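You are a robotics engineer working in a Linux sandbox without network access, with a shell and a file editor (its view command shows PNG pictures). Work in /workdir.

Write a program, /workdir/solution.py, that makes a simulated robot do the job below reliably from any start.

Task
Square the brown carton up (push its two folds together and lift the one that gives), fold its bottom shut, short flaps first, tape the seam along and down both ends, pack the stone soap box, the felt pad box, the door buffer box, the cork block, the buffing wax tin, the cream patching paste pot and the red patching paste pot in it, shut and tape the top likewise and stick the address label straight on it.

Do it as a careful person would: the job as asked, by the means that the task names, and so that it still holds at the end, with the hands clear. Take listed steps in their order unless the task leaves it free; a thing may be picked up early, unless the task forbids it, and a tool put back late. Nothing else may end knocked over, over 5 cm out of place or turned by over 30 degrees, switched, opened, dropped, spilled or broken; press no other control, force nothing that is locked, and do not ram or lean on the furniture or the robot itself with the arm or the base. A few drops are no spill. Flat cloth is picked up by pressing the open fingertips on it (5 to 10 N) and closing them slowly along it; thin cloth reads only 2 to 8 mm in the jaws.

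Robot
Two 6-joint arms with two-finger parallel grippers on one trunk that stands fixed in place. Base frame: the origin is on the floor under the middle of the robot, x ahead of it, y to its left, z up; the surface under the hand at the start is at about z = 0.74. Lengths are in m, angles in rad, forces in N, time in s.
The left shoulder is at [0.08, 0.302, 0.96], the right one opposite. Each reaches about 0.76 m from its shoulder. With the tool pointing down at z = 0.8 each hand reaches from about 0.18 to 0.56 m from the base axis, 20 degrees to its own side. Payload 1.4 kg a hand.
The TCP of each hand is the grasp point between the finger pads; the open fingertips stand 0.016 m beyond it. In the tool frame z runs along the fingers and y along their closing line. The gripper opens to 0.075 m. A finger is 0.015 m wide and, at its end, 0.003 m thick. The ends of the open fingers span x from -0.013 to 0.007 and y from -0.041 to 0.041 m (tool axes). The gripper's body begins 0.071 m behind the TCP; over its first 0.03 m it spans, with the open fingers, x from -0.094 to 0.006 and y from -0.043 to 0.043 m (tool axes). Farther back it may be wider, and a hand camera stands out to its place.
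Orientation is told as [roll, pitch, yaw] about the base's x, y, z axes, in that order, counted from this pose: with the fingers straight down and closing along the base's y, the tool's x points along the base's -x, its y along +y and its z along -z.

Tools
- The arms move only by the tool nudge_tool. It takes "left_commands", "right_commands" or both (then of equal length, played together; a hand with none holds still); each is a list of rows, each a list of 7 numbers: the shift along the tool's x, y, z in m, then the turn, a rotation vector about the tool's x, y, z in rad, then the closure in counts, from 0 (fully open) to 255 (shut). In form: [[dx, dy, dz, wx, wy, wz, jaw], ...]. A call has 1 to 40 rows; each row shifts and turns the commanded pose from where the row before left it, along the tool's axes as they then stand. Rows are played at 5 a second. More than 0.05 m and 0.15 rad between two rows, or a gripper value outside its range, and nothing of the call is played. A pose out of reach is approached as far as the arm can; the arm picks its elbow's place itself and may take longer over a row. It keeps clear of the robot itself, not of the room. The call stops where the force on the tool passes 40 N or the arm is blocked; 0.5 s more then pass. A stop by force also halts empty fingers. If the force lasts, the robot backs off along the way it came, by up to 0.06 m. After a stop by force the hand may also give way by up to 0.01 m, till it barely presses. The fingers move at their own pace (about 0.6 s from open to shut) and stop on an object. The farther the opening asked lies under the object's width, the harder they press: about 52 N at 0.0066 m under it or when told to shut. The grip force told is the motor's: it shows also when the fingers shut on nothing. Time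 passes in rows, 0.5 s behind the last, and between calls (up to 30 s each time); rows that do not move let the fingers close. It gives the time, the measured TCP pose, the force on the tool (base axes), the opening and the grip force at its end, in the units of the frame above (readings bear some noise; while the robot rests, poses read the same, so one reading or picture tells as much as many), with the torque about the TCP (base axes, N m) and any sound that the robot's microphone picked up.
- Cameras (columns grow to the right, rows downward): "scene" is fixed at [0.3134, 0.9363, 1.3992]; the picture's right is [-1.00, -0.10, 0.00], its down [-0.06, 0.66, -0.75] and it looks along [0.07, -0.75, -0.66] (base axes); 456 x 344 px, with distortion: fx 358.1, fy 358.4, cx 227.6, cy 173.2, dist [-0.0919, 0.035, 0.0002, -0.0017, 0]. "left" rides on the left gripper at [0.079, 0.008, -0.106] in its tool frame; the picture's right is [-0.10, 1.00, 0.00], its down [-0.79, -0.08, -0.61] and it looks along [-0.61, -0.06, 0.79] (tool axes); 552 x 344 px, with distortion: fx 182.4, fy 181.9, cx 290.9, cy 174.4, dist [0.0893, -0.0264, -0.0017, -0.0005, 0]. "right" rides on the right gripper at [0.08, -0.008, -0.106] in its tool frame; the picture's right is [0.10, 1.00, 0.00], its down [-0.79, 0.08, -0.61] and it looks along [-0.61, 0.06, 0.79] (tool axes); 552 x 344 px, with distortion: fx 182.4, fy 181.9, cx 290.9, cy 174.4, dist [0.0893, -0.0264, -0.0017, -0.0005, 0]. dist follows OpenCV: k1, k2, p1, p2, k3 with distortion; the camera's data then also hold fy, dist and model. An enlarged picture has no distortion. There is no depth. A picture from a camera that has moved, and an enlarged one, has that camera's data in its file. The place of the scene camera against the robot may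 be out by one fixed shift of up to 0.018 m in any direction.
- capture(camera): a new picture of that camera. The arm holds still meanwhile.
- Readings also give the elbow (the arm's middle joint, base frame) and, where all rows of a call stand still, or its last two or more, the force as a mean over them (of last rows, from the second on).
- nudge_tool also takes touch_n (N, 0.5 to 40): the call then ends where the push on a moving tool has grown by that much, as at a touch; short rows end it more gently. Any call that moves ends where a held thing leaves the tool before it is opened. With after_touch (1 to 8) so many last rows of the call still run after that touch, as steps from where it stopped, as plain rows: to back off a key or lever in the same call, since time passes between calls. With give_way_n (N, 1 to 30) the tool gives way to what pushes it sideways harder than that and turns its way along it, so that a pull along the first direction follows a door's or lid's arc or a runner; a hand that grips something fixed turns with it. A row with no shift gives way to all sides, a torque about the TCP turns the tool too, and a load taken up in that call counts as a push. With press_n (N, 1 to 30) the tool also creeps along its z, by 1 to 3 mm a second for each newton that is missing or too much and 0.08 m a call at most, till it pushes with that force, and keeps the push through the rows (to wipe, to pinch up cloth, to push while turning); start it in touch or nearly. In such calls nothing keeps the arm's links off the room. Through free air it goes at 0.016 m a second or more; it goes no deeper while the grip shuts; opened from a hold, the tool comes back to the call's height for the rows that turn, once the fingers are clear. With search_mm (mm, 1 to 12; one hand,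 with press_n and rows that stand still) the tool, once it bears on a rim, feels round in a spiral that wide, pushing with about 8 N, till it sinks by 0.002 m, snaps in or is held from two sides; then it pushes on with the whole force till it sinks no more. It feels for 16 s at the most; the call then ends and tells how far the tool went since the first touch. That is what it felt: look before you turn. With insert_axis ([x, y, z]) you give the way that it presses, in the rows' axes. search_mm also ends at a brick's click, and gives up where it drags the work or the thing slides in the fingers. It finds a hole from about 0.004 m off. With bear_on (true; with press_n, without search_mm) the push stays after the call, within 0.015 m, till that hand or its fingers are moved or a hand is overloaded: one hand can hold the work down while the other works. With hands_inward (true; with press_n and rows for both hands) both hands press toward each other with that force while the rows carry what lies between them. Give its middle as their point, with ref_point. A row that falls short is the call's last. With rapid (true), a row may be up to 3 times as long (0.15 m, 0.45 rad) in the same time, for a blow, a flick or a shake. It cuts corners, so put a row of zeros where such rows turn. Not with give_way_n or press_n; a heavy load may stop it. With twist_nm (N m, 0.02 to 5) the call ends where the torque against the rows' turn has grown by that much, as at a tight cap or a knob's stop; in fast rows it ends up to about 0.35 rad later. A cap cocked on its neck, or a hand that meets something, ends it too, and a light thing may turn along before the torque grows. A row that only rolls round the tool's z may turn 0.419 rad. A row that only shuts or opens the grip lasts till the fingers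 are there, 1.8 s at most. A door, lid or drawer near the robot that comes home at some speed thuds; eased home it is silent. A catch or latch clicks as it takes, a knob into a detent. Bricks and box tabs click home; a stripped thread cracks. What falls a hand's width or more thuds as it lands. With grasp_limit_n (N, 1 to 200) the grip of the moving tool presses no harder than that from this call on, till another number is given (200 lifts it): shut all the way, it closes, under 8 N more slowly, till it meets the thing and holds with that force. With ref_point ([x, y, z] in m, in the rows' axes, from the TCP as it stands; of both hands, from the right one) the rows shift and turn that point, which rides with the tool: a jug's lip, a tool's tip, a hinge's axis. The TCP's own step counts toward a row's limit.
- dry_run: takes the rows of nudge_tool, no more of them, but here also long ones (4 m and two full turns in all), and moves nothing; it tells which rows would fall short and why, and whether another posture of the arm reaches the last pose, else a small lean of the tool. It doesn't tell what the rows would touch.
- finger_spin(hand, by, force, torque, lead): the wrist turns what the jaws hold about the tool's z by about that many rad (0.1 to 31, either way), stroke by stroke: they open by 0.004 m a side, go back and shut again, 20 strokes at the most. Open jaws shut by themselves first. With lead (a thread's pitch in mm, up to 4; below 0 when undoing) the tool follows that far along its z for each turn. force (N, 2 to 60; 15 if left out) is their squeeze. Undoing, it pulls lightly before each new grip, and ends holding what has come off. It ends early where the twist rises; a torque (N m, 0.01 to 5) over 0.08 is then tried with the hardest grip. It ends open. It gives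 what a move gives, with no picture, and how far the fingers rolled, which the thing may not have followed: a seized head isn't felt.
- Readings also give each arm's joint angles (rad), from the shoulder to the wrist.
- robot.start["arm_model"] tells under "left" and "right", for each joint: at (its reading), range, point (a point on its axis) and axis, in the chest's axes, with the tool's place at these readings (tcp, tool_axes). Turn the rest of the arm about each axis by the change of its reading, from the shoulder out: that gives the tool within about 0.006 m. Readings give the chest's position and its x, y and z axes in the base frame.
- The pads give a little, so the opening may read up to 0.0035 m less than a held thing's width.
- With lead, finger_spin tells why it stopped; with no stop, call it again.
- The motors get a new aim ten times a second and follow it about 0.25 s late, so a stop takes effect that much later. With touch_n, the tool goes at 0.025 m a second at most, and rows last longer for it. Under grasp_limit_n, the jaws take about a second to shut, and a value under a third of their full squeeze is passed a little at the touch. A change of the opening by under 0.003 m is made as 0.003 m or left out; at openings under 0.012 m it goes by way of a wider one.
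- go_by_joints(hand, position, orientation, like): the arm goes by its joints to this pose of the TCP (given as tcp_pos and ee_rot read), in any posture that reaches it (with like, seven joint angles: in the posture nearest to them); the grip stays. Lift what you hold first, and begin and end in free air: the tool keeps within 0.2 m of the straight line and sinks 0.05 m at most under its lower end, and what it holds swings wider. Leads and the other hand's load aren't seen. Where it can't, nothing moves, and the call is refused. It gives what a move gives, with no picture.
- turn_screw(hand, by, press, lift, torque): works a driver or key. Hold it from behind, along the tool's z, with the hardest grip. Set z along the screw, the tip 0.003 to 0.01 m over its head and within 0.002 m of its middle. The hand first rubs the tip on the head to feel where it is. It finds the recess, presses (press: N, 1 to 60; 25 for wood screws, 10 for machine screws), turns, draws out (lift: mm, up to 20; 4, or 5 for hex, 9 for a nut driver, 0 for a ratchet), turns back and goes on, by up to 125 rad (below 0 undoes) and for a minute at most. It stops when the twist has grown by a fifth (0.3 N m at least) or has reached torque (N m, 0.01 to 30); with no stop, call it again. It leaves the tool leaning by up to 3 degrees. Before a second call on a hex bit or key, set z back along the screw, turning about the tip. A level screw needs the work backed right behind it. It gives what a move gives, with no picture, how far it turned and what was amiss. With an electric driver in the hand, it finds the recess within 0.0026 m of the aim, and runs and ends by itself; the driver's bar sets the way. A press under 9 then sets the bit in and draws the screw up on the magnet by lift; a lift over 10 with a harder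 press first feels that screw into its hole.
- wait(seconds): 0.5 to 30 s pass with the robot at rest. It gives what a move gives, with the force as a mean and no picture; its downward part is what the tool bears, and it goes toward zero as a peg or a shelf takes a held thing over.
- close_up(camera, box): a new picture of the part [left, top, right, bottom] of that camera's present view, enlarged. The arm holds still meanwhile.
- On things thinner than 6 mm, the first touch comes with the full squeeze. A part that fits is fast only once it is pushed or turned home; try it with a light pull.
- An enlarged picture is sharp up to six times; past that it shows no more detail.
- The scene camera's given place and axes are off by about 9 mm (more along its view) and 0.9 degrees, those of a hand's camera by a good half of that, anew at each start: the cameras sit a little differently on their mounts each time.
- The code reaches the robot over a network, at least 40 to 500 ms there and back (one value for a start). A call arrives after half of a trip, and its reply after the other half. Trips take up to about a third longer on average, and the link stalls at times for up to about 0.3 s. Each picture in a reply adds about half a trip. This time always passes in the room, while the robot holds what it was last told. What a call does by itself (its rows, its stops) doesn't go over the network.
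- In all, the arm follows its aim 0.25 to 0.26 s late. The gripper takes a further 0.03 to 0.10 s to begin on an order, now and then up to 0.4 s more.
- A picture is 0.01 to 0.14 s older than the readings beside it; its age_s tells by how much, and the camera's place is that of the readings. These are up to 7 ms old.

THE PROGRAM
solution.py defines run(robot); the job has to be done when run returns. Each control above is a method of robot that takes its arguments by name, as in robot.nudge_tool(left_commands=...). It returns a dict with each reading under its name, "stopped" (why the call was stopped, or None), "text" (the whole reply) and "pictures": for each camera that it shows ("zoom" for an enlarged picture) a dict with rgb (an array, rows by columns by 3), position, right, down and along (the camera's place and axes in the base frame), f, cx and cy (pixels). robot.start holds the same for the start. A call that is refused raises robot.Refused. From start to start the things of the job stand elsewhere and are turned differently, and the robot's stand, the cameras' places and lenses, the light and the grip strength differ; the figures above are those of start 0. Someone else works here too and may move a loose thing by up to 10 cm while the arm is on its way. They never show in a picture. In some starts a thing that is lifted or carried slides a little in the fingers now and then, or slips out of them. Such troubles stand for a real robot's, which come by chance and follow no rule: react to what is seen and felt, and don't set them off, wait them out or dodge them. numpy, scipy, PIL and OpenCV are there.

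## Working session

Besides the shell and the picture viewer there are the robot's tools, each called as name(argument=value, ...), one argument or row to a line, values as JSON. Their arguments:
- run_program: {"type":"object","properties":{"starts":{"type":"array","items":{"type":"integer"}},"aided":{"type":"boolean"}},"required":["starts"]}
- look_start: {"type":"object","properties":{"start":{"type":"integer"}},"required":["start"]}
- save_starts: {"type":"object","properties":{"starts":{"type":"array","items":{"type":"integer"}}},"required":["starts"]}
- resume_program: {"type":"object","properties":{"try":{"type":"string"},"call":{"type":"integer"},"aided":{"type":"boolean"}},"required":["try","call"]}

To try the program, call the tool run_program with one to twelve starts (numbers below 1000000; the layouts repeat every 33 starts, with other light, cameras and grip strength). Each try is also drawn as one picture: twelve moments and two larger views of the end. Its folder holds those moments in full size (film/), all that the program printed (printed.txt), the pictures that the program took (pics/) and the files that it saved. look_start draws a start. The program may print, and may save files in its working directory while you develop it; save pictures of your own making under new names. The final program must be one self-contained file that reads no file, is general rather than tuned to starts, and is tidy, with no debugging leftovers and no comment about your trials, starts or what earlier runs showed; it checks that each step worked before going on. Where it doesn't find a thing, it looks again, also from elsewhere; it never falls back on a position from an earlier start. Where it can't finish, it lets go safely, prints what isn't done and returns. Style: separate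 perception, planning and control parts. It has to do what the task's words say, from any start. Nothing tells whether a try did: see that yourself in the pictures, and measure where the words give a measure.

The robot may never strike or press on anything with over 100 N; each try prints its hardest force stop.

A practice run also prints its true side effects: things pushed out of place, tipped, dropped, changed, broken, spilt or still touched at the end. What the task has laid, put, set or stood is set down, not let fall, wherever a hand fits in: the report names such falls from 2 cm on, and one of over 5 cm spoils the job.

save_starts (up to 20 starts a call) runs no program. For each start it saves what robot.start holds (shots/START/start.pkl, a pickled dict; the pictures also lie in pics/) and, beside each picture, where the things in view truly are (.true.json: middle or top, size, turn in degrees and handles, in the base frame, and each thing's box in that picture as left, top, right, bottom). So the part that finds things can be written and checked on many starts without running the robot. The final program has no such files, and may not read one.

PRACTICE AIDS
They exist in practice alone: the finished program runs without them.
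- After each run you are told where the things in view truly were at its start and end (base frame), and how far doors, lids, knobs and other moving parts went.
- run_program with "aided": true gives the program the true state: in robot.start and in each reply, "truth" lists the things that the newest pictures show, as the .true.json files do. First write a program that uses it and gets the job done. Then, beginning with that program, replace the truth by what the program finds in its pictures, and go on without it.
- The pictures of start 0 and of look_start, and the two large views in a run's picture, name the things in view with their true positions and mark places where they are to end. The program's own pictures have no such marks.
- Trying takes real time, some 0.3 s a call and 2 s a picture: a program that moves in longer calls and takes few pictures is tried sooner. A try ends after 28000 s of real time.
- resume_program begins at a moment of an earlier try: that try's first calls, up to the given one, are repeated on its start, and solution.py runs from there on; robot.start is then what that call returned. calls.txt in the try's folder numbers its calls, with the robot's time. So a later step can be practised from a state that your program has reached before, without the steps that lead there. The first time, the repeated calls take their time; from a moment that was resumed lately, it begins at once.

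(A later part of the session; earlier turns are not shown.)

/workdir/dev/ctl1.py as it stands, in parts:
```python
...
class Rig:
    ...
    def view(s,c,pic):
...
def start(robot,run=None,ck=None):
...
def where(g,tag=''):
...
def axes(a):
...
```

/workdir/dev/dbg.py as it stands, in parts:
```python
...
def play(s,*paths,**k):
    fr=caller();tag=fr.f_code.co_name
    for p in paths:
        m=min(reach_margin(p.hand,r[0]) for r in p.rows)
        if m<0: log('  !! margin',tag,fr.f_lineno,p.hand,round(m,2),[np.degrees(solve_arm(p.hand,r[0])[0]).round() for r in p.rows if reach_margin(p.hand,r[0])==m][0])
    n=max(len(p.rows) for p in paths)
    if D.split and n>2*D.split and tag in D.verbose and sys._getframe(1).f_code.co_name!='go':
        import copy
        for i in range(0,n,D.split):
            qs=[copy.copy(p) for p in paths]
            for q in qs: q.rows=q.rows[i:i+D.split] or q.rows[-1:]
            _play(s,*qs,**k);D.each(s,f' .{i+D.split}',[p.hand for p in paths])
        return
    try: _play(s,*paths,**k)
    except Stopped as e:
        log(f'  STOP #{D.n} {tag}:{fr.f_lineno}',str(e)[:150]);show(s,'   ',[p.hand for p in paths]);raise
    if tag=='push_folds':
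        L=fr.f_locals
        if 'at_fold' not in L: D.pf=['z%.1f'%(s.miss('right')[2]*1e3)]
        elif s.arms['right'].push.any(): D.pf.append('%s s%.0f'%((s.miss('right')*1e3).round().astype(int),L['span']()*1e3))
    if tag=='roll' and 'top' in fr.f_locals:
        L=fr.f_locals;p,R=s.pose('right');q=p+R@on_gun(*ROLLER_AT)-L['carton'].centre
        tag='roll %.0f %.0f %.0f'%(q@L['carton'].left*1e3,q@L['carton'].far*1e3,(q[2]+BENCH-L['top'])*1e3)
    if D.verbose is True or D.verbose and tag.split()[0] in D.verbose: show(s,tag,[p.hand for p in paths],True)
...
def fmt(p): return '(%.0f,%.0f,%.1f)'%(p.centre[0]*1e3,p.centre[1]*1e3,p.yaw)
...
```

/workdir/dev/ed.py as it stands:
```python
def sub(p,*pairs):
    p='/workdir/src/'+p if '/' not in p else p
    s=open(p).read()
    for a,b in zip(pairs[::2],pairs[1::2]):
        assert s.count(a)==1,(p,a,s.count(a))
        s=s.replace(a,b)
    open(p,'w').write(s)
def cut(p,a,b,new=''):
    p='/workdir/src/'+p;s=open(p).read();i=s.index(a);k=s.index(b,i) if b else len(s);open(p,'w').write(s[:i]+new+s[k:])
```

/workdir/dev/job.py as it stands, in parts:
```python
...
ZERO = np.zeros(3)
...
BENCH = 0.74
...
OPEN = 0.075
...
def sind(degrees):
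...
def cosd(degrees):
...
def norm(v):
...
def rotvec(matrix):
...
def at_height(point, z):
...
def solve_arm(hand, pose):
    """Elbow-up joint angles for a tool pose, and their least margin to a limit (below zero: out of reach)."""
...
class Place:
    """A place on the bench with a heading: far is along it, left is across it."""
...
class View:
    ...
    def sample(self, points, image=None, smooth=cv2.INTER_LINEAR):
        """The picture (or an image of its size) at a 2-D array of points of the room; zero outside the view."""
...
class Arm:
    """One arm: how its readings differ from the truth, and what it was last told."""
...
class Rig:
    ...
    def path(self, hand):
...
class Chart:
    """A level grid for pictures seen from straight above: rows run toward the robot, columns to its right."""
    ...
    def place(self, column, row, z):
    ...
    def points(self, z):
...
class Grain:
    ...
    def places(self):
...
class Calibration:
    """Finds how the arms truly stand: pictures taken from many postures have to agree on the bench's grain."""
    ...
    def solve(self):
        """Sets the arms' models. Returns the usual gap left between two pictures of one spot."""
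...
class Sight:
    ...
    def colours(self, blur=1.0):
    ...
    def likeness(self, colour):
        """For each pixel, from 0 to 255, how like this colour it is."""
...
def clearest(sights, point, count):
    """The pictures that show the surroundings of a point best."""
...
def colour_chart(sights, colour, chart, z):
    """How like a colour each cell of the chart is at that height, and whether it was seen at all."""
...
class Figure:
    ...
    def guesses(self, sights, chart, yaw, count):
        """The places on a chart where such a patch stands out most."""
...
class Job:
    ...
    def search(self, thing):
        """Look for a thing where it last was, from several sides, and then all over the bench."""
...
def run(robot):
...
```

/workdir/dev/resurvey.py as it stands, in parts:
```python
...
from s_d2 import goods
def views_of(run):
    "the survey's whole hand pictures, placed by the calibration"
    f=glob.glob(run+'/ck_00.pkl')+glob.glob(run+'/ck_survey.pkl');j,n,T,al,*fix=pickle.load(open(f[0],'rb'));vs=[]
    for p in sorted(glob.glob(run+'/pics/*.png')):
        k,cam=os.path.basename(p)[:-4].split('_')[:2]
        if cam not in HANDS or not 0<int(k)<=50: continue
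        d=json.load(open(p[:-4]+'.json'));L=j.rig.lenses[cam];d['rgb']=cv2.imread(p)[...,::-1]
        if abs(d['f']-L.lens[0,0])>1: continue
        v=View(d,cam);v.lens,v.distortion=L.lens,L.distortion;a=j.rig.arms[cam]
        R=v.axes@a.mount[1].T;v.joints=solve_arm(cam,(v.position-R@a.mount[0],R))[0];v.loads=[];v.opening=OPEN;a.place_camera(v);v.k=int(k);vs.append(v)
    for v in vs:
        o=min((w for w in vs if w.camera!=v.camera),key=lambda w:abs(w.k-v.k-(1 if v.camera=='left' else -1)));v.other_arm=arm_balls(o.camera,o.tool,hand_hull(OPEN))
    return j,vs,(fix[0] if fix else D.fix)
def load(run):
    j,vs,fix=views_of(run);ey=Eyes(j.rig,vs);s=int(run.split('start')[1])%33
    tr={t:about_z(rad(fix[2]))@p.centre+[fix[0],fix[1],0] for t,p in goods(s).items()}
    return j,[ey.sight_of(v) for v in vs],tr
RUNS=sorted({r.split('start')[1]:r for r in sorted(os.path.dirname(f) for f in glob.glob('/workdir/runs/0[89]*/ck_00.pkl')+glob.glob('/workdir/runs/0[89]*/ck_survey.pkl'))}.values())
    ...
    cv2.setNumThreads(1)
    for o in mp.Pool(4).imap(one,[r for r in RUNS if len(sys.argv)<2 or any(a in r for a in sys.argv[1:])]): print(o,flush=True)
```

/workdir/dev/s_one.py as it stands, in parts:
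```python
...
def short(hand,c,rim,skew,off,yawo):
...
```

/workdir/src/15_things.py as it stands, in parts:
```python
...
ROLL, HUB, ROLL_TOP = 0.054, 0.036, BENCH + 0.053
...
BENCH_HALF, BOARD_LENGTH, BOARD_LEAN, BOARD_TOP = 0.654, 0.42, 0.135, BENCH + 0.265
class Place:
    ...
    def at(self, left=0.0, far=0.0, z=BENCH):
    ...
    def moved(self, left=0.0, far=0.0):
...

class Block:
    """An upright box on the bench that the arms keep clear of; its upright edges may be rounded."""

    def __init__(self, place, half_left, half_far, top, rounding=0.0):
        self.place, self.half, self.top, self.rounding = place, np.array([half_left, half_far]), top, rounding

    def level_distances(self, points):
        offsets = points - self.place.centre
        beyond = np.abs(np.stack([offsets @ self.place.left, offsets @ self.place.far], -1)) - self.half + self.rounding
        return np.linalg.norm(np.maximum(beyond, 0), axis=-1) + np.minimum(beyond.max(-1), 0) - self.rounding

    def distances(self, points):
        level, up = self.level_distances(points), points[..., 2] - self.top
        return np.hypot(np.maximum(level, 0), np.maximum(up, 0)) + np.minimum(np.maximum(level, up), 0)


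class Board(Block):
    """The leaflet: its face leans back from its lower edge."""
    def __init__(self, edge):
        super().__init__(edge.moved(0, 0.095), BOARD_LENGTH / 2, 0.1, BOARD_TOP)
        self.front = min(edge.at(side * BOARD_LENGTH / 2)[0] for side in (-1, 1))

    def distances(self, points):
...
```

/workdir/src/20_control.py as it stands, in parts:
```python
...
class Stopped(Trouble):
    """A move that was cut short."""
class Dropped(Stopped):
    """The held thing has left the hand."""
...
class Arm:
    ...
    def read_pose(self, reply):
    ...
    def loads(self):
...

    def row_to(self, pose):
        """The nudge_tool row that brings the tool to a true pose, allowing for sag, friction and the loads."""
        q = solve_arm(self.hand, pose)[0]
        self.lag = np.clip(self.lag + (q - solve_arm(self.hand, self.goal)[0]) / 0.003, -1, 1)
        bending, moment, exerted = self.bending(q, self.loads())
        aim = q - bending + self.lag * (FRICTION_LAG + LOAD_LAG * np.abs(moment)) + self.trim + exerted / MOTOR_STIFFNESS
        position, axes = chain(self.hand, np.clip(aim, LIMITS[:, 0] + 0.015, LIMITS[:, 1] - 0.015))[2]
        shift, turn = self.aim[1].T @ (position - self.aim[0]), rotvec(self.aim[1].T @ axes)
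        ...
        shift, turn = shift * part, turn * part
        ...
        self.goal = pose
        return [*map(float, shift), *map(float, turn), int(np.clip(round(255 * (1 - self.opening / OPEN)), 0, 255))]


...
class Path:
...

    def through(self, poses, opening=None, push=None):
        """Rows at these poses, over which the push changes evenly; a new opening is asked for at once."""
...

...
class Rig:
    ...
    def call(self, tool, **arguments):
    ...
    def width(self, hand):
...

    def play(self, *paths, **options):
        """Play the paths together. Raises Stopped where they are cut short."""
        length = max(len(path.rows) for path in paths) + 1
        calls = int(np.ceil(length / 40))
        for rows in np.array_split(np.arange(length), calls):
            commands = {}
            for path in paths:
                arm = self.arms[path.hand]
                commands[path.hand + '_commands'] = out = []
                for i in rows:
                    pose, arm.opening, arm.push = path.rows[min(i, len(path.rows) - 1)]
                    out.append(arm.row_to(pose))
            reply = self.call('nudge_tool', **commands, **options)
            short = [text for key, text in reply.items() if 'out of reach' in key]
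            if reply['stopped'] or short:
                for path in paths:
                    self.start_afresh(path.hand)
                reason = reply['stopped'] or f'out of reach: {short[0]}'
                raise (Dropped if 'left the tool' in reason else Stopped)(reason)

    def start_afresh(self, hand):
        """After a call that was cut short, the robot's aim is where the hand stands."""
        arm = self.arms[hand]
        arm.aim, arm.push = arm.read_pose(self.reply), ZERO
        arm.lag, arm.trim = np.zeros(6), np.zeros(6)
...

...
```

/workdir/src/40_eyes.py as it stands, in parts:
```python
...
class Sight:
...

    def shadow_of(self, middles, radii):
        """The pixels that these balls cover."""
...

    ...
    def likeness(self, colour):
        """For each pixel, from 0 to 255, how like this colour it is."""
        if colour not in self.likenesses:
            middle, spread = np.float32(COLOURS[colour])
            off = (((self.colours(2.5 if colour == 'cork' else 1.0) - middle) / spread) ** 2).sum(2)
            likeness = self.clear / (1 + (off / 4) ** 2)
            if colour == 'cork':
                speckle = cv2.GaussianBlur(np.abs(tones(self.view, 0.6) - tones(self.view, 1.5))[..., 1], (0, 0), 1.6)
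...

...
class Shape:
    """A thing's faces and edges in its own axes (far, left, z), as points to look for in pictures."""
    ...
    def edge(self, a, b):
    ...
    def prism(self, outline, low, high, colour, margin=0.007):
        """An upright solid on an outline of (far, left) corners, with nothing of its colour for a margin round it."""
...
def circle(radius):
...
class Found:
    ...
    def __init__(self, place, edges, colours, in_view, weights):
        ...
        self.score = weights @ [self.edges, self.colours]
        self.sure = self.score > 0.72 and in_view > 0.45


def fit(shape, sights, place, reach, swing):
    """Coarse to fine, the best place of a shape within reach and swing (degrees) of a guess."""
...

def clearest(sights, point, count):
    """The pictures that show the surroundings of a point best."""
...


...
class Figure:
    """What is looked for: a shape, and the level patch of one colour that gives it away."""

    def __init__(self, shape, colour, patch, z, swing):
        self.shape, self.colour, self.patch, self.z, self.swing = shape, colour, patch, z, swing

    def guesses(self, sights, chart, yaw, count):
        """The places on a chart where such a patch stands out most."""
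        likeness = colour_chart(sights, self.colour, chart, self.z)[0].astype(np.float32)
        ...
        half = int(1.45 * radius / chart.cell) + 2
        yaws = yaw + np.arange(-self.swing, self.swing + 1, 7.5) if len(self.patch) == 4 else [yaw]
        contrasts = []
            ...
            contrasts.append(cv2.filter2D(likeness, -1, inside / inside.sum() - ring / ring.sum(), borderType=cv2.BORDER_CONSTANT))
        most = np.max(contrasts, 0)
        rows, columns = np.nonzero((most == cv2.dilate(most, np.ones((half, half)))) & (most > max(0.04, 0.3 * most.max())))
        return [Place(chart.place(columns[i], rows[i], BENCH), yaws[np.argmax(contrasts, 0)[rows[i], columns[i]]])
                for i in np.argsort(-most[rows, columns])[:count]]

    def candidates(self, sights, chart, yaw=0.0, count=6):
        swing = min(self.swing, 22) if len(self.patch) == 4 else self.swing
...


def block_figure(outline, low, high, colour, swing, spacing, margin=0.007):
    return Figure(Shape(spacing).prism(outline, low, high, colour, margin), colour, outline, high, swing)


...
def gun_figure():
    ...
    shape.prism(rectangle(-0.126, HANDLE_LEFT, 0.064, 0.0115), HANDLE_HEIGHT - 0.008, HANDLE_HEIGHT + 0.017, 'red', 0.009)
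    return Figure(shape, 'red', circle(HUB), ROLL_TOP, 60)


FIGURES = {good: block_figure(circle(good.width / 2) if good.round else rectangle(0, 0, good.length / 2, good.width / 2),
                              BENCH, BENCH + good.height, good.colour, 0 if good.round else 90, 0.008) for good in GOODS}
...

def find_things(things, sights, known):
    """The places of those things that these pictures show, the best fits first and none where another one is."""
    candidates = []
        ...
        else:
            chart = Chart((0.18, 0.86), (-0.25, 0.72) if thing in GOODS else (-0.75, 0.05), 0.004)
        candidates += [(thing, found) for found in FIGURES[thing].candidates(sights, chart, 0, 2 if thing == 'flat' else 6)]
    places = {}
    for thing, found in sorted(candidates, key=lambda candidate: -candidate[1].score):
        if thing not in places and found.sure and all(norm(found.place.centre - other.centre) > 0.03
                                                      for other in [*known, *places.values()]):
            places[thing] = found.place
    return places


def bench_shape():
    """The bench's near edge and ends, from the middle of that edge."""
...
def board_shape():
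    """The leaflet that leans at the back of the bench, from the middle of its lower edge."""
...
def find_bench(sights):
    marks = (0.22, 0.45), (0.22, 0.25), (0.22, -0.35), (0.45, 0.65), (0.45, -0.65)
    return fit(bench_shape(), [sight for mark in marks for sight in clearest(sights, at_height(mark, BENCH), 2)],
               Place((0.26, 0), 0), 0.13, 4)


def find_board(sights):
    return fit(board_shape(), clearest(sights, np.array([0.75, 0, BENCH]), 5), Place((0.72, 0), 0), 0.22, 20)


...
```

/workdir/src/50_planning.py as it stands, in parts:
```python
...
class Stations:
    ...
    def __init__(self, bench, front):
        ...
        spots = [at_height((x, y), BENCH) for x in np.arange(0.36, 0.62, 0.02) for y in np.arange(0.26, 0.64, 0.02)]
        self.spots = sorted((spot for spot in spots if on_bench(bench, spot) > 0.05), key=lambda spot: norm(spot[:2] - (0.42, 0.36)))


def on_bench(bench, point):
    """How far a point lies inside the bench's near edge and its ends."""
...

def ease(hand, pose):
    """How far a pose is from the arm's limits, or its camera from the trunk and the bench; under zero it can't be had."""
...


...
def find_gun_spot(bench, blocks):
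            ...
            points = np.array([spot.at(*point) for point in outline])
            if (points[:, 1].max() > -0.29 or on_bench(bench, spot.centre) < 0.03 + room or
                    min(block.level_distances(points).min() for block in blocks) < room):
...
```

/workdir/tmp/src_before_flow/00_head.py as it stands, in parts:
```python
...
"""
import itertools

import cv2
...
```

```bash
cd /workdir/dev; grep -n "mount" ../src/30_calibration.py | head; python3 - <<'E'
from dbg import *
for s in (0,5,20):
    st=pickle.load(open(f'/workdir/shots/{s}/start.pkl','rb'))
    a=Arm('left',st);print(a.mount[0],rotvec(a.mount[1]))
E
sed -n '/^class Calibration/,$p' ../src/30_calibration.py | head -120
```

```text
104:    # For each arm: joint offsets, give under load, play, and the camera's shift and turn on its mount.
128:        position = tcp + axes @ arm.mount[0]
130:        mount = np.block([[axes, np.cross(position, axes.T).T], [np.zeros((3, 3)), axes]])
132:        motion = np.hstack([joints, joints * moment, joints * np.tanh(moment / 0.05), mount, joints])
133:        return position, axes @ arm.mount[1], motion
176:                position, axes = self.arms[hand].mount
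191:                arm.mount = arm.mount[0] + part[18:21], turned(part[21:]) @ arm.mount[1]
194:            shift, turn = self.arms[view.camera].mount
[ 0.0791  0.0078 -0.1067] [-0.4959 -0.5476  1.6019]
[ 0.0796  0.0074 -0.1068] [-0.4977 -0.5459  1.6007]
[ 0.0796  0.0077 -0.1064] [-0.4966 -0.5478  1.6007]
class Calibration:
    """Finds how the arms truly stand: pictures taken from many postures have to agree on the bench's grain."""

    # For each arm: joint offsets, give under load, play, and the camera's shift and turn on its mount.
    SPREAD = np.concatenate([rad([3.0] * 6), rad([0.01, 0.03, 0.15, 0.12, 0.3, 0.06]), rad([0.01] + [0.1] * 5),
                             [0.007, 0.003, 0.008], rad([0.6] * 3)])
    POSTURE_SPREAD = rad(0.15)

    def __init__(self, arms):
        self.arms = arms
        self.views, self.grains, self.pairs, self.marks = [], [], [], []
        self.moved = np.zeros(48)

    def add(self, view):
        self.views.append(view)
        self.grains.append(Grain(view))

    def add_fingers(self, view):
        ends = finger_ends(view)
        self.marks += [(view.camera, mark, ray) for mark, ray in ends]
        return len(ends)

    def camera(self, view, own):
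        """A picture's camera pose, and its motion (shift at the origin, turn) for each unknown that bears on it."""
        arm = self.arms[view.camera]
        weight, exerted = joint_torques(arm.hand, view.joints, view.loads)
        pivots, joint_axes, (tcp, axes) = chain(arm.hand, view.joints + arm.bending(view.joints, view.loads)[0] + own)
        position = tcp + axes @ arm.mount[0]
        joints = np.vstack([np.cross(pivots, joint_axes).T, joint_axes.T])
        mount = np.block([[axes, np.cross(position, axes.T).T], [np.zeros((3, 3)), axes]])
        moment = weight - exerted
        motion = np.hstack([joints, joints * moment, joints * np.tanh(moment / 0.05), mount, joints])
        return position, axes @ arm.mount[1], motion

    @staticmethod
    def on_bench(camera, rays):
        position, axes, motion = camera
        rays = rays @ axes.T
        rays = rays / rays[:, 2:]
        points = position + rays * (BENCH - position[2])
        shifts = motion[None, :3] + np.cross(motion[3:].T[None], points[:, None]).transpose(0, 2, 1)
        return points[:, :2], shifts[:, :2] - rays[:, :2, None] * shifts[:, 2:]

    def solve(self):
        """Sets the arms' models. Returns the usual gap left between two pictures of one spot."""
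        own = np.zeros((len(self.views), 6))
        for within, rounds in ((0.09, 10), (0.005, 5), (0.003, 4)):
            pairs = [(i, j, self.grains[i].shared_with(self.grains[j], within))
                     for i, j in itertools.combinations(range(len(self.views)), 2)]
            self.pairs = [(i, j, *shared) for i, j, shared in pairs if shared]
            if not self.pairs:
                return np.inf
            gap = self.adjust(own, within / 3, rounds)
        return gap

    def adjust(self, own, first_gap, rounds):
        count = len(self.views)
        spread = np.concatenate([self.SPREAD, self.SPREAD, np.full(6 * count, self.POSTURE_SPREAD)])
        columns = [np.r_[24 * HANDS.index(view.camera) + np.arange(24), 48 + 6 * i + np.arange(6)]
                   for i, view in enumerate(self.views)]
        for step in range(rounds):
            normal = np.diag(1 / spread ** 2)
            pull = np.concatenate([self.moved, own.ravel()]) / spread ** 2
            cameras = [self.camera(view, own[i]) for i, view in enumerate(self.views)]
            gaps = []
            for i, j, rays_i, rays_j in self.pairs:
                (a, motion_a), (b, motion_b) = self.on_bench(cameras[i], rays_i), self.on_bench(cameras[j], rays_j)
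                gaps.append(np.linalg.norm(a - b, axis=1))
                scale = max(0.0006, first_gap * 0.55 ** step)
                trust = 1 / (0.0012 * (1 + (gaps[-1] / scale) ** 2)) * min(1.0, 0.004 / scale)
                rows = (np.concatenate([motion_a, -motion_b], 2) * trust[:, None, None]).reshape(-1, 60)
                used = np.concatenate([columns[i], columns[j]])
                np.add.at(normal, np.ix_(used, used), rows.T @ rows)
                np.add.at(pull, used, rows.T @ ((a - b) * trust[:, None]).ravel())
            for hand, mark, ray in self.marks:
                position, axes = self.arms[hand].mount
                way = unit(axes @ ray)
                across = np.eye(3) - np.outer(way, way)
                gap = across @ (position - mark)
                rows = np.hstack([across, np.cross(np.eye(3), way).T * (way @ (mark - position))])
                trust = 1 / (0.0003 ** 2 * (1 + (scale < 0.003) * (norm(gap) / 0.001) ** 2))
                used = 24 * HANDS.index(hand) + np.arange(18, 24)
                normal[np.ix_(used, used)] += trust * rows.T @ rows
                pull[used] += trust * rows.T @ gap
            change = -np.linalg.solve(normal, pull)
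            self.moved += change[:48]
            own += change[48:].reshape(-1, 6)
            for hand, part in zip(HANDS, change[:48].reshape(2, 24)):
                arm = self.arms[hand]
                arm.offset, arm.give, arm.play = arm.offset + part[:6], arm.give + part[6:12], arm.play + part[12:18]
                arm.mount = arm.mount[0] + part[18:21], turned(part[21:]) @ arm.mount[1]
        for i, view in enumerate(self.views):
            view.position, view.axes = self.camera(view, own[i])[:2]
            shift, turn = self.arms[view.camera].mount
            view.tool = view.position - view.axes @ turn.T @ shift, view.axes @ turn.T
        return float(np.median(np.concatenate(gaps)))
```

```bash
cd /workdir/dev; python3 - <<'E'
from ed import *
sub('./resurvey.py',"R=v.axes@a.mount[1].T;v.joints=solve_arm(cam,(v.position-R@a.mount[0],R))[0]","m=Arm(cam,ST).mount;R=v.axes@m[1].T;v.joints=solve_arm(cam,(v.position-R@m[0],R))[0]",
"def views_of","ST=pickle.load(open('/workdir/shots/0/start.pkl','rb'))\ndef views_of",
"    return j,vs,(fix","    c=Calibration(j.rig.arms);c.SPREAD=c.SPREAD/10\n    for v in vs: c.add(v)\n    c.solve()\n    return j,vs,(fix",
"    j,vs,fix=views_of(run);","    cf=run+'/resurvey.pkl'\n    if not os.path.exists(cf): pickle.dump(views_of(run),open(cf,'wb'))\n    j,vs,fix=pickle.load(open(cf,'rb'));",
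"mp.Pool(4)","mp.Pool(2)")
E
time python3 resurvey.py 091_ 085_ 084_
```

```text
084_start33 blue 1.09/0.00 gree 1.00/0.00 whit 0.84/0.62 cork 0.80/0.38 yell 1.07/0.00 crea 1.04/0.63 clay 0.85/0.00
084_start36 blue 1.13/0.00 gree 1.05/0.00 whit 1.00/0.48 cork 0.91/0.44 yell 0.90/0.00 crea 0.93/0.55 clay 0.97/0.00
084_start39 blue 1.06/0.00 gree 1.01/0.00 whit 1.12/0.57 cork 0.97/0.28 yell 1.05/0.00 crea 0.93/0.63 clay 1.11/0.00
084_start43 blue 1.10/0.00 gree 1.06/0.00 whit 1.07/0.66 cork 0.89/0.29 yell 0.99/0.00 crea 0.90/0.65 clay 1.00/0.00
085_start44 blue 1.14/0.00 gree 1.04/0.00 whit 1.02/0.61 cork 0.90/0.40 yell 1.05/0.00 crea 1.01/0.60 clay 1.00/0.00
085_start49 blue 1.12/0.00 gree 1.00/0.00 whit 1.16/0.60 cork 0.96/0.32 yell 1.03/0.00 crea 1.04/0.64 ?
085_start51 blue 1.09/0.00 gree 1.05/0.00 whit 0.91/0.70 cork 0.96/0.40 yell 1.06/0.00 crea 1.08/0.64 clay 1.13/0.00
085_start55 blue 1.17/0.00 gree 1.03/0.00 whit 1.02/0.61 cork 1.06/0.50 yell 1.09/0.00 crea 0.89/0.62 clay 0.98/0.00
091_start59 blue 1.16/0.00 gree 0.99/0.00 whit 0.74/0.63 cork 0.70/0.27 yell 1.07/0.00 crea 0.94/0.58 clay 0.85/0.00
091_start60 blue 1.09/0.00 gree 1.03/0.00 whit 1.04/0.64 cork 0.93/0.30 yell 0.91/0.00 crea 1.13/0.64 clay 1.10/0.00
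091_start62 blue 1.18/0.00 gree 1.10/0.00 whit 0.87/0.60 cork 0.94/0.36 yell 0.95/0.00 crea 0.00/0.66 clay 1.13/0.00
091_start65 blue 1.07/0.00 gree 1.04/0.00 whit 1.06/0.62 cork 0.88/0.41 yell 0.96/0.00 crea 1.11/0.62 clay 1.10/0.00
real	1m49.747s
user	3m33.377s
sys	0m2.487s
```

```bash
cd /workdir/dev; cat > t.py <<'E'
from resurvey import *
j,S,tr=load('/workdir/runs/091_start62');p=tr[CREAM_POT];print(p)
f=fit(FIGURES[CREAM_POT].shape,clearest(S,at_height(p,.78),6),Place(p,0),.02,0);print(fmt(f.place),f.score,f.edges,f.colours,f.in_view)
pts=np.array([[f.place.at(.017*sind(a),.017*cosd(a),.78) for a in range(0,360,30)]])
for s in clearest(S,at_height(p,.78),6): print(s.view.k,np.median(s.view.sample(pts,s.colours()),1),np.median(s.view.sample(pts),1),np.median(s.view.sample(pts,s.likeness('cream'))),np.exp(s.bench_tone)-10)
ch=Chart((0.18,0.86),(-0.25,0.72),0.004)
print([fmt(g) for g in FIGURES[CREAM_POT].guesses(S,ch,0,12)])
cv2.imwrite('/workdir/tmp/m.png',cv2.resize(np.hstack([colour_chart(S,c,ch,.78)[0] for c in('cream','white')])*255,None,fx=2,fy=2))
E
python3 t.py
```

```text
[0.2734 0.3232 0.74  ]
(272,322,0.0) 0.7047629669549633 0.6748763056624519 0.05977332258502284 1.0
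32 [[ 0.41   -0.1886 -0.2291]] [[255. 246. 216.]] 51.0 [201.8113 159.1226 108.6872]
25 [[ 0.4481 -0.2249 -0.2457]] [[255. 255. 228.]] 16.0 [201.8113 159.1226 108.6872]
13 [[ 0.3922 -0.1694 -0.2242]] [[255.  241.  210.5]] 91.0 [201.8113 159.1226 108.6872]
28 [[ 0.3607 -0.1682 -0.2599]] [[248.5 235.  214. ]] 52.0 [201.8113 159.1226 108.6872]
['(728,124,0.0)', '(304,700,0.0)', '(272,624,0.0)', '(348,700,0.0)', '(712,704,0.0)', '(468,644,0.0)', '(664,700,0.0)', '(840,208,0.0)', '(840,664,0.0)', '(268,280,0.0)', '(356,596,0.0)', '(628,704,0.0)'][ WARN:0@1.786] global loadsave.cpp:1063 imwrite_ Unsupported depth image for selected encoder is fallbacked to CV_8U.
```

View /workdir/tmp/m.png

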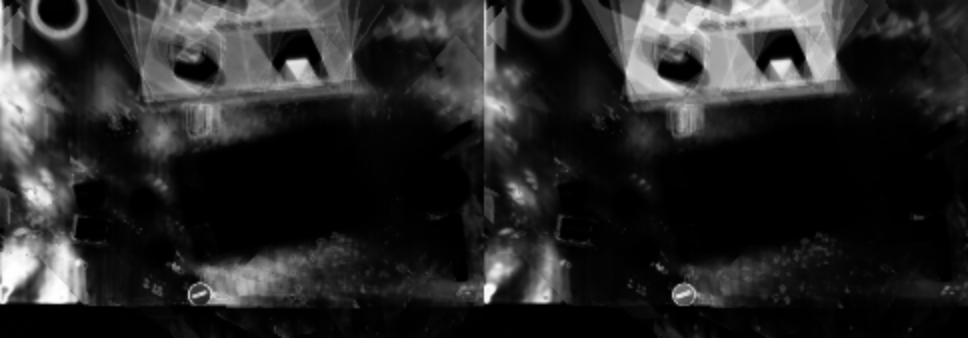

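```bash
cd /workdir/dev; python3 - <<'E'
from ed import *
sub('00_head.py',"import itertools\n","import copy\nimport itertools\nimport re\n")
sub('15_things.py',"""        super().__init__(edge.moved(0, 0.095), BOARD_LENGTH / 2, 0.1, BOARD_TOP)
""","""        super().__init__(edge.moved(0, 0.095), BOARD_LENGTH / 2, 0.1, BOARD_TOP)
        self.behind = Block(edge.moved(0, 0.3), BOARD_LENGTH / 2 + 0.01, 0.31, BOARD_TOP)
""")
sub('15_things.py',"""class Block:
""","""class Bench(Place):
    \"\"\"The bench, from the middle of its near edge.\"\"\"

    def inside(self, points):
        \"\"\"How far points lie inside its near edge and its ends.\"\"\"
        return np.minimum((points - self.centre) @ self.far, BENCH_HALF - np.abs((points - self.centre) @ self.left))


class Block:
""")
cut('50_planning.py',"def on_bench(","def ease(","")
sub('50_planning.py',"on_bench(bench, spot) > 0.05","bench.inside(spot) > 0.05","on_bench(bench, spot.centre)","bench.inside(spot.centre)")
# control
cut('20_control.py',"    def play(self","    def start_afresh",'''    def play(self, *paths, **options):
        """Play the paths together. Raises Stopped where they are cut short."""
        rows = np.arange(max(len(path.rows) for path in paths) + 1)
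        while len(rows):
            batch = np.array_split(rows, np.ceil(len(rows) / 40))[0]
            commands = {path.hand + '_commands': [self.arms[path.hand].row_to(*path.row(i)) for i in batch] for path in paths}
            reply = self.call('nudge_tool', **commands, **options)
            reason = reply['stopped'] or next((f'out of reach: {text}' for key, text in reply.items() if 'out of reach' in key), '')
            halt = re.search(r'row (\\d+)', reply['stopped'] or '')
            batch = batch[:max(1, int(halt[1]))] if halt else batch
            for path in paths if reason else ():
                self.start_afresh(path.hand, path.row(batch[-1])[1])
            for hand, arm in self.arms.items():
                if self.width(hand) < 0.012 and (arm.carried or f'({hand} hand): the held thing left' in reason):
                    raise Dropped(f'what the {hand} hand held has left it')
            if reason and 'the held thing left' not in reason:       # that alarm also comes when a thing shifts in the jaws
                raise Stopped(reason)
            rows = rows[len(batch):]

''')
sub('20_control.py',"def start_afresh(self, hand):","def start_afresh(self, hand, opening):",
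"arm.aim, arm.push = arm.read_pose(self.reply), ZERO","arm.aim, arm.opening, arm.push = arm.read_pose(self.reply), opening, ZERO",
'''    def row_to(self, pose):
        """The nudge_tool row that brings the tool to a true pose, allowing for sag, friction and the loads."""
''','''    def row_to(self, pose, opening, push):
        """The nudge_tool row that brings the tool to a true pose, allowing for sag, friction and the loads."""
        self.opening, self.push = opening, push
''',
"round(255 * (1 - self.opening / OPEN))","round(255 * (1 - opening / OPEN))",
"    def through(self, poses","    def row(self, i):\n        return self.rows[min(i, len(self.rows) - 1)]\n\n    def through(self, poses")
# eyes
sub('40_eyes.py','''            off = (((self.colours(2.5 if colour == 'cork' else 1.0) - middle) / spread) ** 2).sum(2)
            likeness = self.clear / (1 + (off / 4) ** 2)
''','''            off = (self.colours(2.5 if colour == 'cork' else 1.0) - middle) / spread
            unclipped = np.clip((255 - np.float32(self.view.rgb[..., [1, 0, 1]])) / 20, 0.35, 1)
            likeness = self.clear / (1 + ((np.where(off < 0, off * unclipped, off) ** 2).sum(2) / 4) ** 2)
''',
'''"""For each pixel, from 0 to 255, how like this colour it is."""''','''"""For each pixel, from 0 to 255, how like this colour it is. A channel near its top may truly be brighter."""''',
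"    def shadow_of(self",'''    def raised(self, rise):
        """The same picture, as if taken from that much higher."""
        sight = copy.copy(self)
        sight.view = copy.copy(self.view)
        sight.view.position = self.view.position + Z * rise
        return sight

    def shadow_of(self''',
"self.sure = self.score > 0.72 and in_view > 0.45","self.rise = 0.0\n\n    def beats(self, score):\n        return self.score > score and self.in_view > 0.45",
"def clearest(",'''def fit_near(shape, sights, place, reach, swing):
    """The same from close by, where a thing's size also tells how much higher the hand is than it reads."""
    best = fit(shape, sights, place, reach, swing)
    for rise in (-0.008, -0.004, 0.004, 0.008, 0.012, 0.016):
        found = fit(shape, [sight.raised(rise) for sight in sights], best.place, reach, swing)
        found.rise = rise
        best = max(best, found, key=lambda one: one.score - 6 * abs(one.rise))
    return best


def clearest(''',
"def guesses(self, sights, chart, yaw, count):","def guesses(self, sights, chart, allowed):",
'"""The places on a chart where such a patch stands out most."""','"""The allowed places on a chart where such a patch stands out, the clearest first."""',
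"yaws = yaw + np.arange(-self.swing, self.swing + 1, 7.5) if len(self.patch) == 4 else [yaw]","yaws = np.arange(-self.swing, self.swing + 1, 7.5) if len(self.patch) == 4 else [0]",
"most = np.max(contrasts, 0)\n","most = np.max(contrasts, 0) * allowed(chart.points(BENCH))\n",
"max(0.04, 0.3 * most.max())","max(0.04, 0.2 * most.max())",
"np.argsort(-most[rows, columns])[:count]]","np.argsort(-most[rows, columns])]")
cut('40_eyes.py',"    def candidates(","def block_figure",'''    def candidates(self, sights, chart, allowed, count):
        found = []
        for guess in self.guesses(sights, chart, allowed)[:count]:
            best = clearest(sights, at_height(guess.centre, self.z), 6)
            fits = [fit(self.shape, best, Place(guess.centre, guess.yaw + turn), 4 * chart.cell, min(self.swing, swing))
                    for turn, swing in self.turns]
            found.append(max(fits, key=lambda one: one.score))
        return found


''')
sub('40_eyes.py',"def __init__(self, shape, colour, patch, z, swing):\n        self.shape, self.colour, self.patch, self.z, self.swing = shape, colour, patch, z, swing",
"def __init__(self, shape, colour, patch, z, swing, turns):\n        self.shape, self.colour, self.patch, self.z, self.swing, self.turns = shape, colour, patch, z, swing, turns",
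'"""What is looked for: a shape, and the level patch of one colour that gives it away."""','"""What is looked for: a shape, and the level patch of one colour that gives it away.\n\n    swing is how far it may be turned, and turns lists (turn from the patch, swing about that) to try its shape at."""',
"    return Figure(Shape(spacing).prism(outline, low, high, colour, margin), colour, outline, high, swing)",
"    turns = [(turn, 22) for turn in range(0, 180, 45 if swing == 90 else 180)]\n    return Figure(Shape(spacing).prism(outline, low, high, colour, margin), colour, outline, high, swing, turns)",
"circle(HUB), ROLL_TOP, 60)","circle(HUB), ROLL_TOP, 180, [(turn, 45) for turn in range(0, 360, 90)])",
"def find_things(things, sights, known):","def find_things(things, sights, allowed, enough):",
'"""The places of those things that these pictures show, the best fits first and none where another one is."""','"""The allowed places of those things that these pictures show well enough, the best fits first and one to a place."""',
"else (-0.75, 0.05), 0.004)","else (-0.75, 0.25), 0.004)",
"candidates(sights, chart, 0, 2 if thing == 'flat' else 6)","candidates(sights, chart, allowed, 8 if thing in GOODS else 3)",
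"""        if thing not in places and found.sure and all(norm(found.place.centre - other.centre) > 0.03
                                                      for other in [*known, *places.values()]):
""","""        if (thing not in places and found.beats(enough) and allowed(found.place.centre) and
                all(norm(found.place.centre - other.centre) > 0.03 for other in places.values())):
""",
"""    return fit(bench_shape(), [sight for mark in marks for sight in clearest(sights, at_height(mark, BENCH), 2)],
               Place((0.26, 0), 0), 0.13, 4)
""","""    place = fit(bench_shape(), [sight for mark in marks for sight in clearest(sights, at_height(mark, BENCH), 2)],
                Place((0.26, 0), 0), 0.13, 4).place
    return Bench(place.centre, place.yaw)
""",
"    return fit(board_shape(), clearest(sights, np.array([0.75, 0, BENCH]), 5), Place((0.72, 0), 0), 0.22, 20)",
"    found = fit(board_shape(), clearest(sights, np.array([0.75, 0, BENCH]), 5), Place((0.72, 0), 0), 0.22, 20)\n    return Board(found.place) if found.edges > 0.4 else None")
E
cat > t.py <<'E'
from resurvey import *
def one(run):
    j,S,tr=load(run);b=find_bench(S);B=find_board(S)
    al=lambda p:(b.inside(p)>0)&(B.behind.level_distances(p)>0)
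    o=run[-11:];t0=time.time()
    for g in GOODS:
        C=FIGURES[g].candidates(S,Chart((0.18,0.86),(-0.25,0.72),0.004),al,8)
        if g not in tr: o+=' ?';continue
        t=[(c.score,i) for i,c in enumerate(C) if norm(c.place.centre-tr[g])<.035];f=[c for c in C if al(c.place.centre) and all(norm(c.place.centre-p)>.035 for p in tr.values())]
        o+=' %s %.2f#%d/%.2f'%(g.colour[:4],*max(t+[(0,9)]),max([c.score for c in f]+[0]))
    P=find_things(['gun','label','flat'],S,al,.72)
    return o+' '+' '.join('%.0f,%.0f'%(norm(P[k].centre-j.places[k].centre)*1e3,P[k].yaw-j.places[k].yaw) if k in P and k in j.places else '-' for k in('gun','label','flat'))+' %.0fs'%(time.time()-t0)
import multiprocessing as mp
cv2.setNumThreads(1)
for o in mp.Pool(2).imap(one,[r for r in RUNS if '083' not in r]): print(o,flush=True)
E
python3 build.py; time python3 t.py
```

```text
084_start33 blue 1.09#0/0.00 gree 1.00#0/0.00 whit 0.84#0/0.00 cork 0.80#0/0.25 yell 1.07#0/0.00 crea 1.04#0/0.46 clay 0.85#0/0.00 2,0 2,0 2,0 17smultiprocessing.pool.RemoteTraceback: 
"""
Traceback (most recent call last):
  File "/workdir/dev/t.py", line 7, in one
    C=FIGURES[g].candidates(S,Chart((0.18,0.86),(-0.25,0.72),0.004),al,8)
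  File "/workdir/dev/job.py", line 1163, in candidates
    for guess in self.guesses(sights, chart, allowed)[:count]:
                 ~~~~~~~~~~~~^^^^^^^^^^^^^^^^^^^^^^^^
  File "/workdir/dev/job.py", line 1156, in guesses
    most = np.max(contrasts, 0) * allowed(chart.points(BENCH))
                                  ~~~~~~~^^^^^^^^^^^^^^^^^^^^^
  File "/workdir/dev/t.py", line 4, in <lambda>
    al=lambda p:(b.inside(p)>0)&(B.behind.level_distances(p)>0)
                                 ^^^^^^^^
AttributeError: 'NoneType' object has no attribute 'behind'
"""

The above exception was the direct cause of the following exception:

Traceback (most recent call last):
  File "/workdir/dev/t.py", line 15, in <module>
    for o in mp.Pool(2).imap(one,[r for r in RUNS if '083' not in r]): print(o,flush=True)
             ~~~~~~~~~~~~~~~^^^^^^^^^^^^^^^^^^^^^^^^^^^^^^^^^^^^^^^^^
AttributeError: 'NoneType' object has no attribute 'behind'

real	0m20.811s
user	0m40.789s
sys	0m0.450s
```

```bash
cd /workdir/dev; cat > t2.py <<'E'
from resurvey import *
def one(run):
    j,S,tr=load(run);o=run[-11:]
    for pts,n,reach in(([[.75,0,BENCH]],5,.22),([[.7,.15,BENCH],[.7,-.15,BENCH]],3,.26)):
        ss=list({id(s):s for p in pts for s in clearest(S,np.array(p),n)}.values())
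        f=fit(board_shape(),ss,Place((0.72,0),0),reach,20);o+=' | %s e%.2f c%.2f v%.2f n%d'%(fmt(f.place),f.edges,f.colours,f.in_view,len(ss))
    ss=[s for s in S if s.view.axes[0,2]>.55 and s.view.position[2]>.98]
    f=fit(board_shape(),ss,Place((0.72,0),0),.26,20);o+=' | %s e%.2f c%.2f v%.2f n%d'%(fmt(f.place),f.edges,f.colours,f.in_view,len(ss))
    return o
import multiprocessing as mp
cv2.setNumThreads(1)
for o in mp.Pool(2).imap(one,[r for r in RUNS if '083' not in r]): print(o,flush=True)
E
time python3 t2.py
```

```text
084_start33 | (677,26,-5.2) e0.67 c0.78 v0.42 n5 | (673,23,-6.3) e0.60 c0.59 v0.33 n6 | (677,25,-4.9) e0.61 c0.45 v0.46 n6
084_start36 | (727,19,0.8) e0.34 c0.82 v0.41 n5 | (724,-159,-1.7) e0.58 c0.69 v0.36 n6 | (726,-161,-0.2) e0.59 c0.58 v0.47 n6
084_start39 | (624,-132,10.8) e0.58 c0.40 v0.46 n5 | (624,-132,10.9) e0.58 c0.54 v0.47 n5 | (625,-132,11.1) e0.56 c0.48 v0.55 n7
084_start43 | (821,88,1.5) e0.61 c0.63 v0.48 n5 | (818,82,1.6) e0.56 c0.35 v0.30 n6 | (824,86,2.3) e0.57 c0.45 v0.55 n5
085_start44 | (754,57,1.6) e0.66 c0.90 v0.49 n5 | (753,57,1.6) e0.64 c0.80 v0.45 n6 | (751,59,0.4) e0.57 c0.49 v0.52 n5
085_start49 | (643,42,-0.8) e0.63 c0.88 v0.44 n5 | (640,44,-1.7) e0.63 c0.77 v0.52 n5 | (642,45,-1.3) e0.63 c0.51 v0.55 n7
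085_start51 | (789,-2,-1.8) e0.64 c0.74 v0.47 n5 | (786,-1,-2.3) e0.67 c0.64 v0.30 n6 | (788,-0,-2.8) e0.61 c0.53 v0.51 n6
085_start55 | (726,137,-7.4) e0.64 c0.83 v0.55 n5 | (722,135,-7.6) e0.58 c0.48 v0.41 n6 | (724,136,-7.4) e0.63 c0.59 v0.51 n5
091_start59 | (821,195,1.6) e0.54 c0.67 v0.57 n5 | (819,195,1.6) e0.62 c0.60 v0.41 n6 | (822,197,2.0) e0.52 c0.68 v0.47 n5
091_start60 | (604,-19,4.7) e0.63 c0.57 v0.57 n5 | (604,-20,4.9) e0.59 c0.53 v0.55 n6 | (605,-21,5.0) e0.60 c0.53 v0.64 n7
091_start62 | (716,227,5.0) e0.62 c0.38 v0.63 n5 | (715,225,5.1) e0.65 c0.60 v0.40 n5 | (715,228,4.8) e0.58 c0.55 v0.55 n7
091_start65 | (680,-39,1.7) e0.63 c0.57 v0.59 n5 | (678,-40,1.7) e0.63 c0.60 v0.50 n5 | (678,-38,1.5) e0.64 c0.59 v0.51 n7
real	0m19.766s
user	0m37.582s
sys	0m1.338s
```

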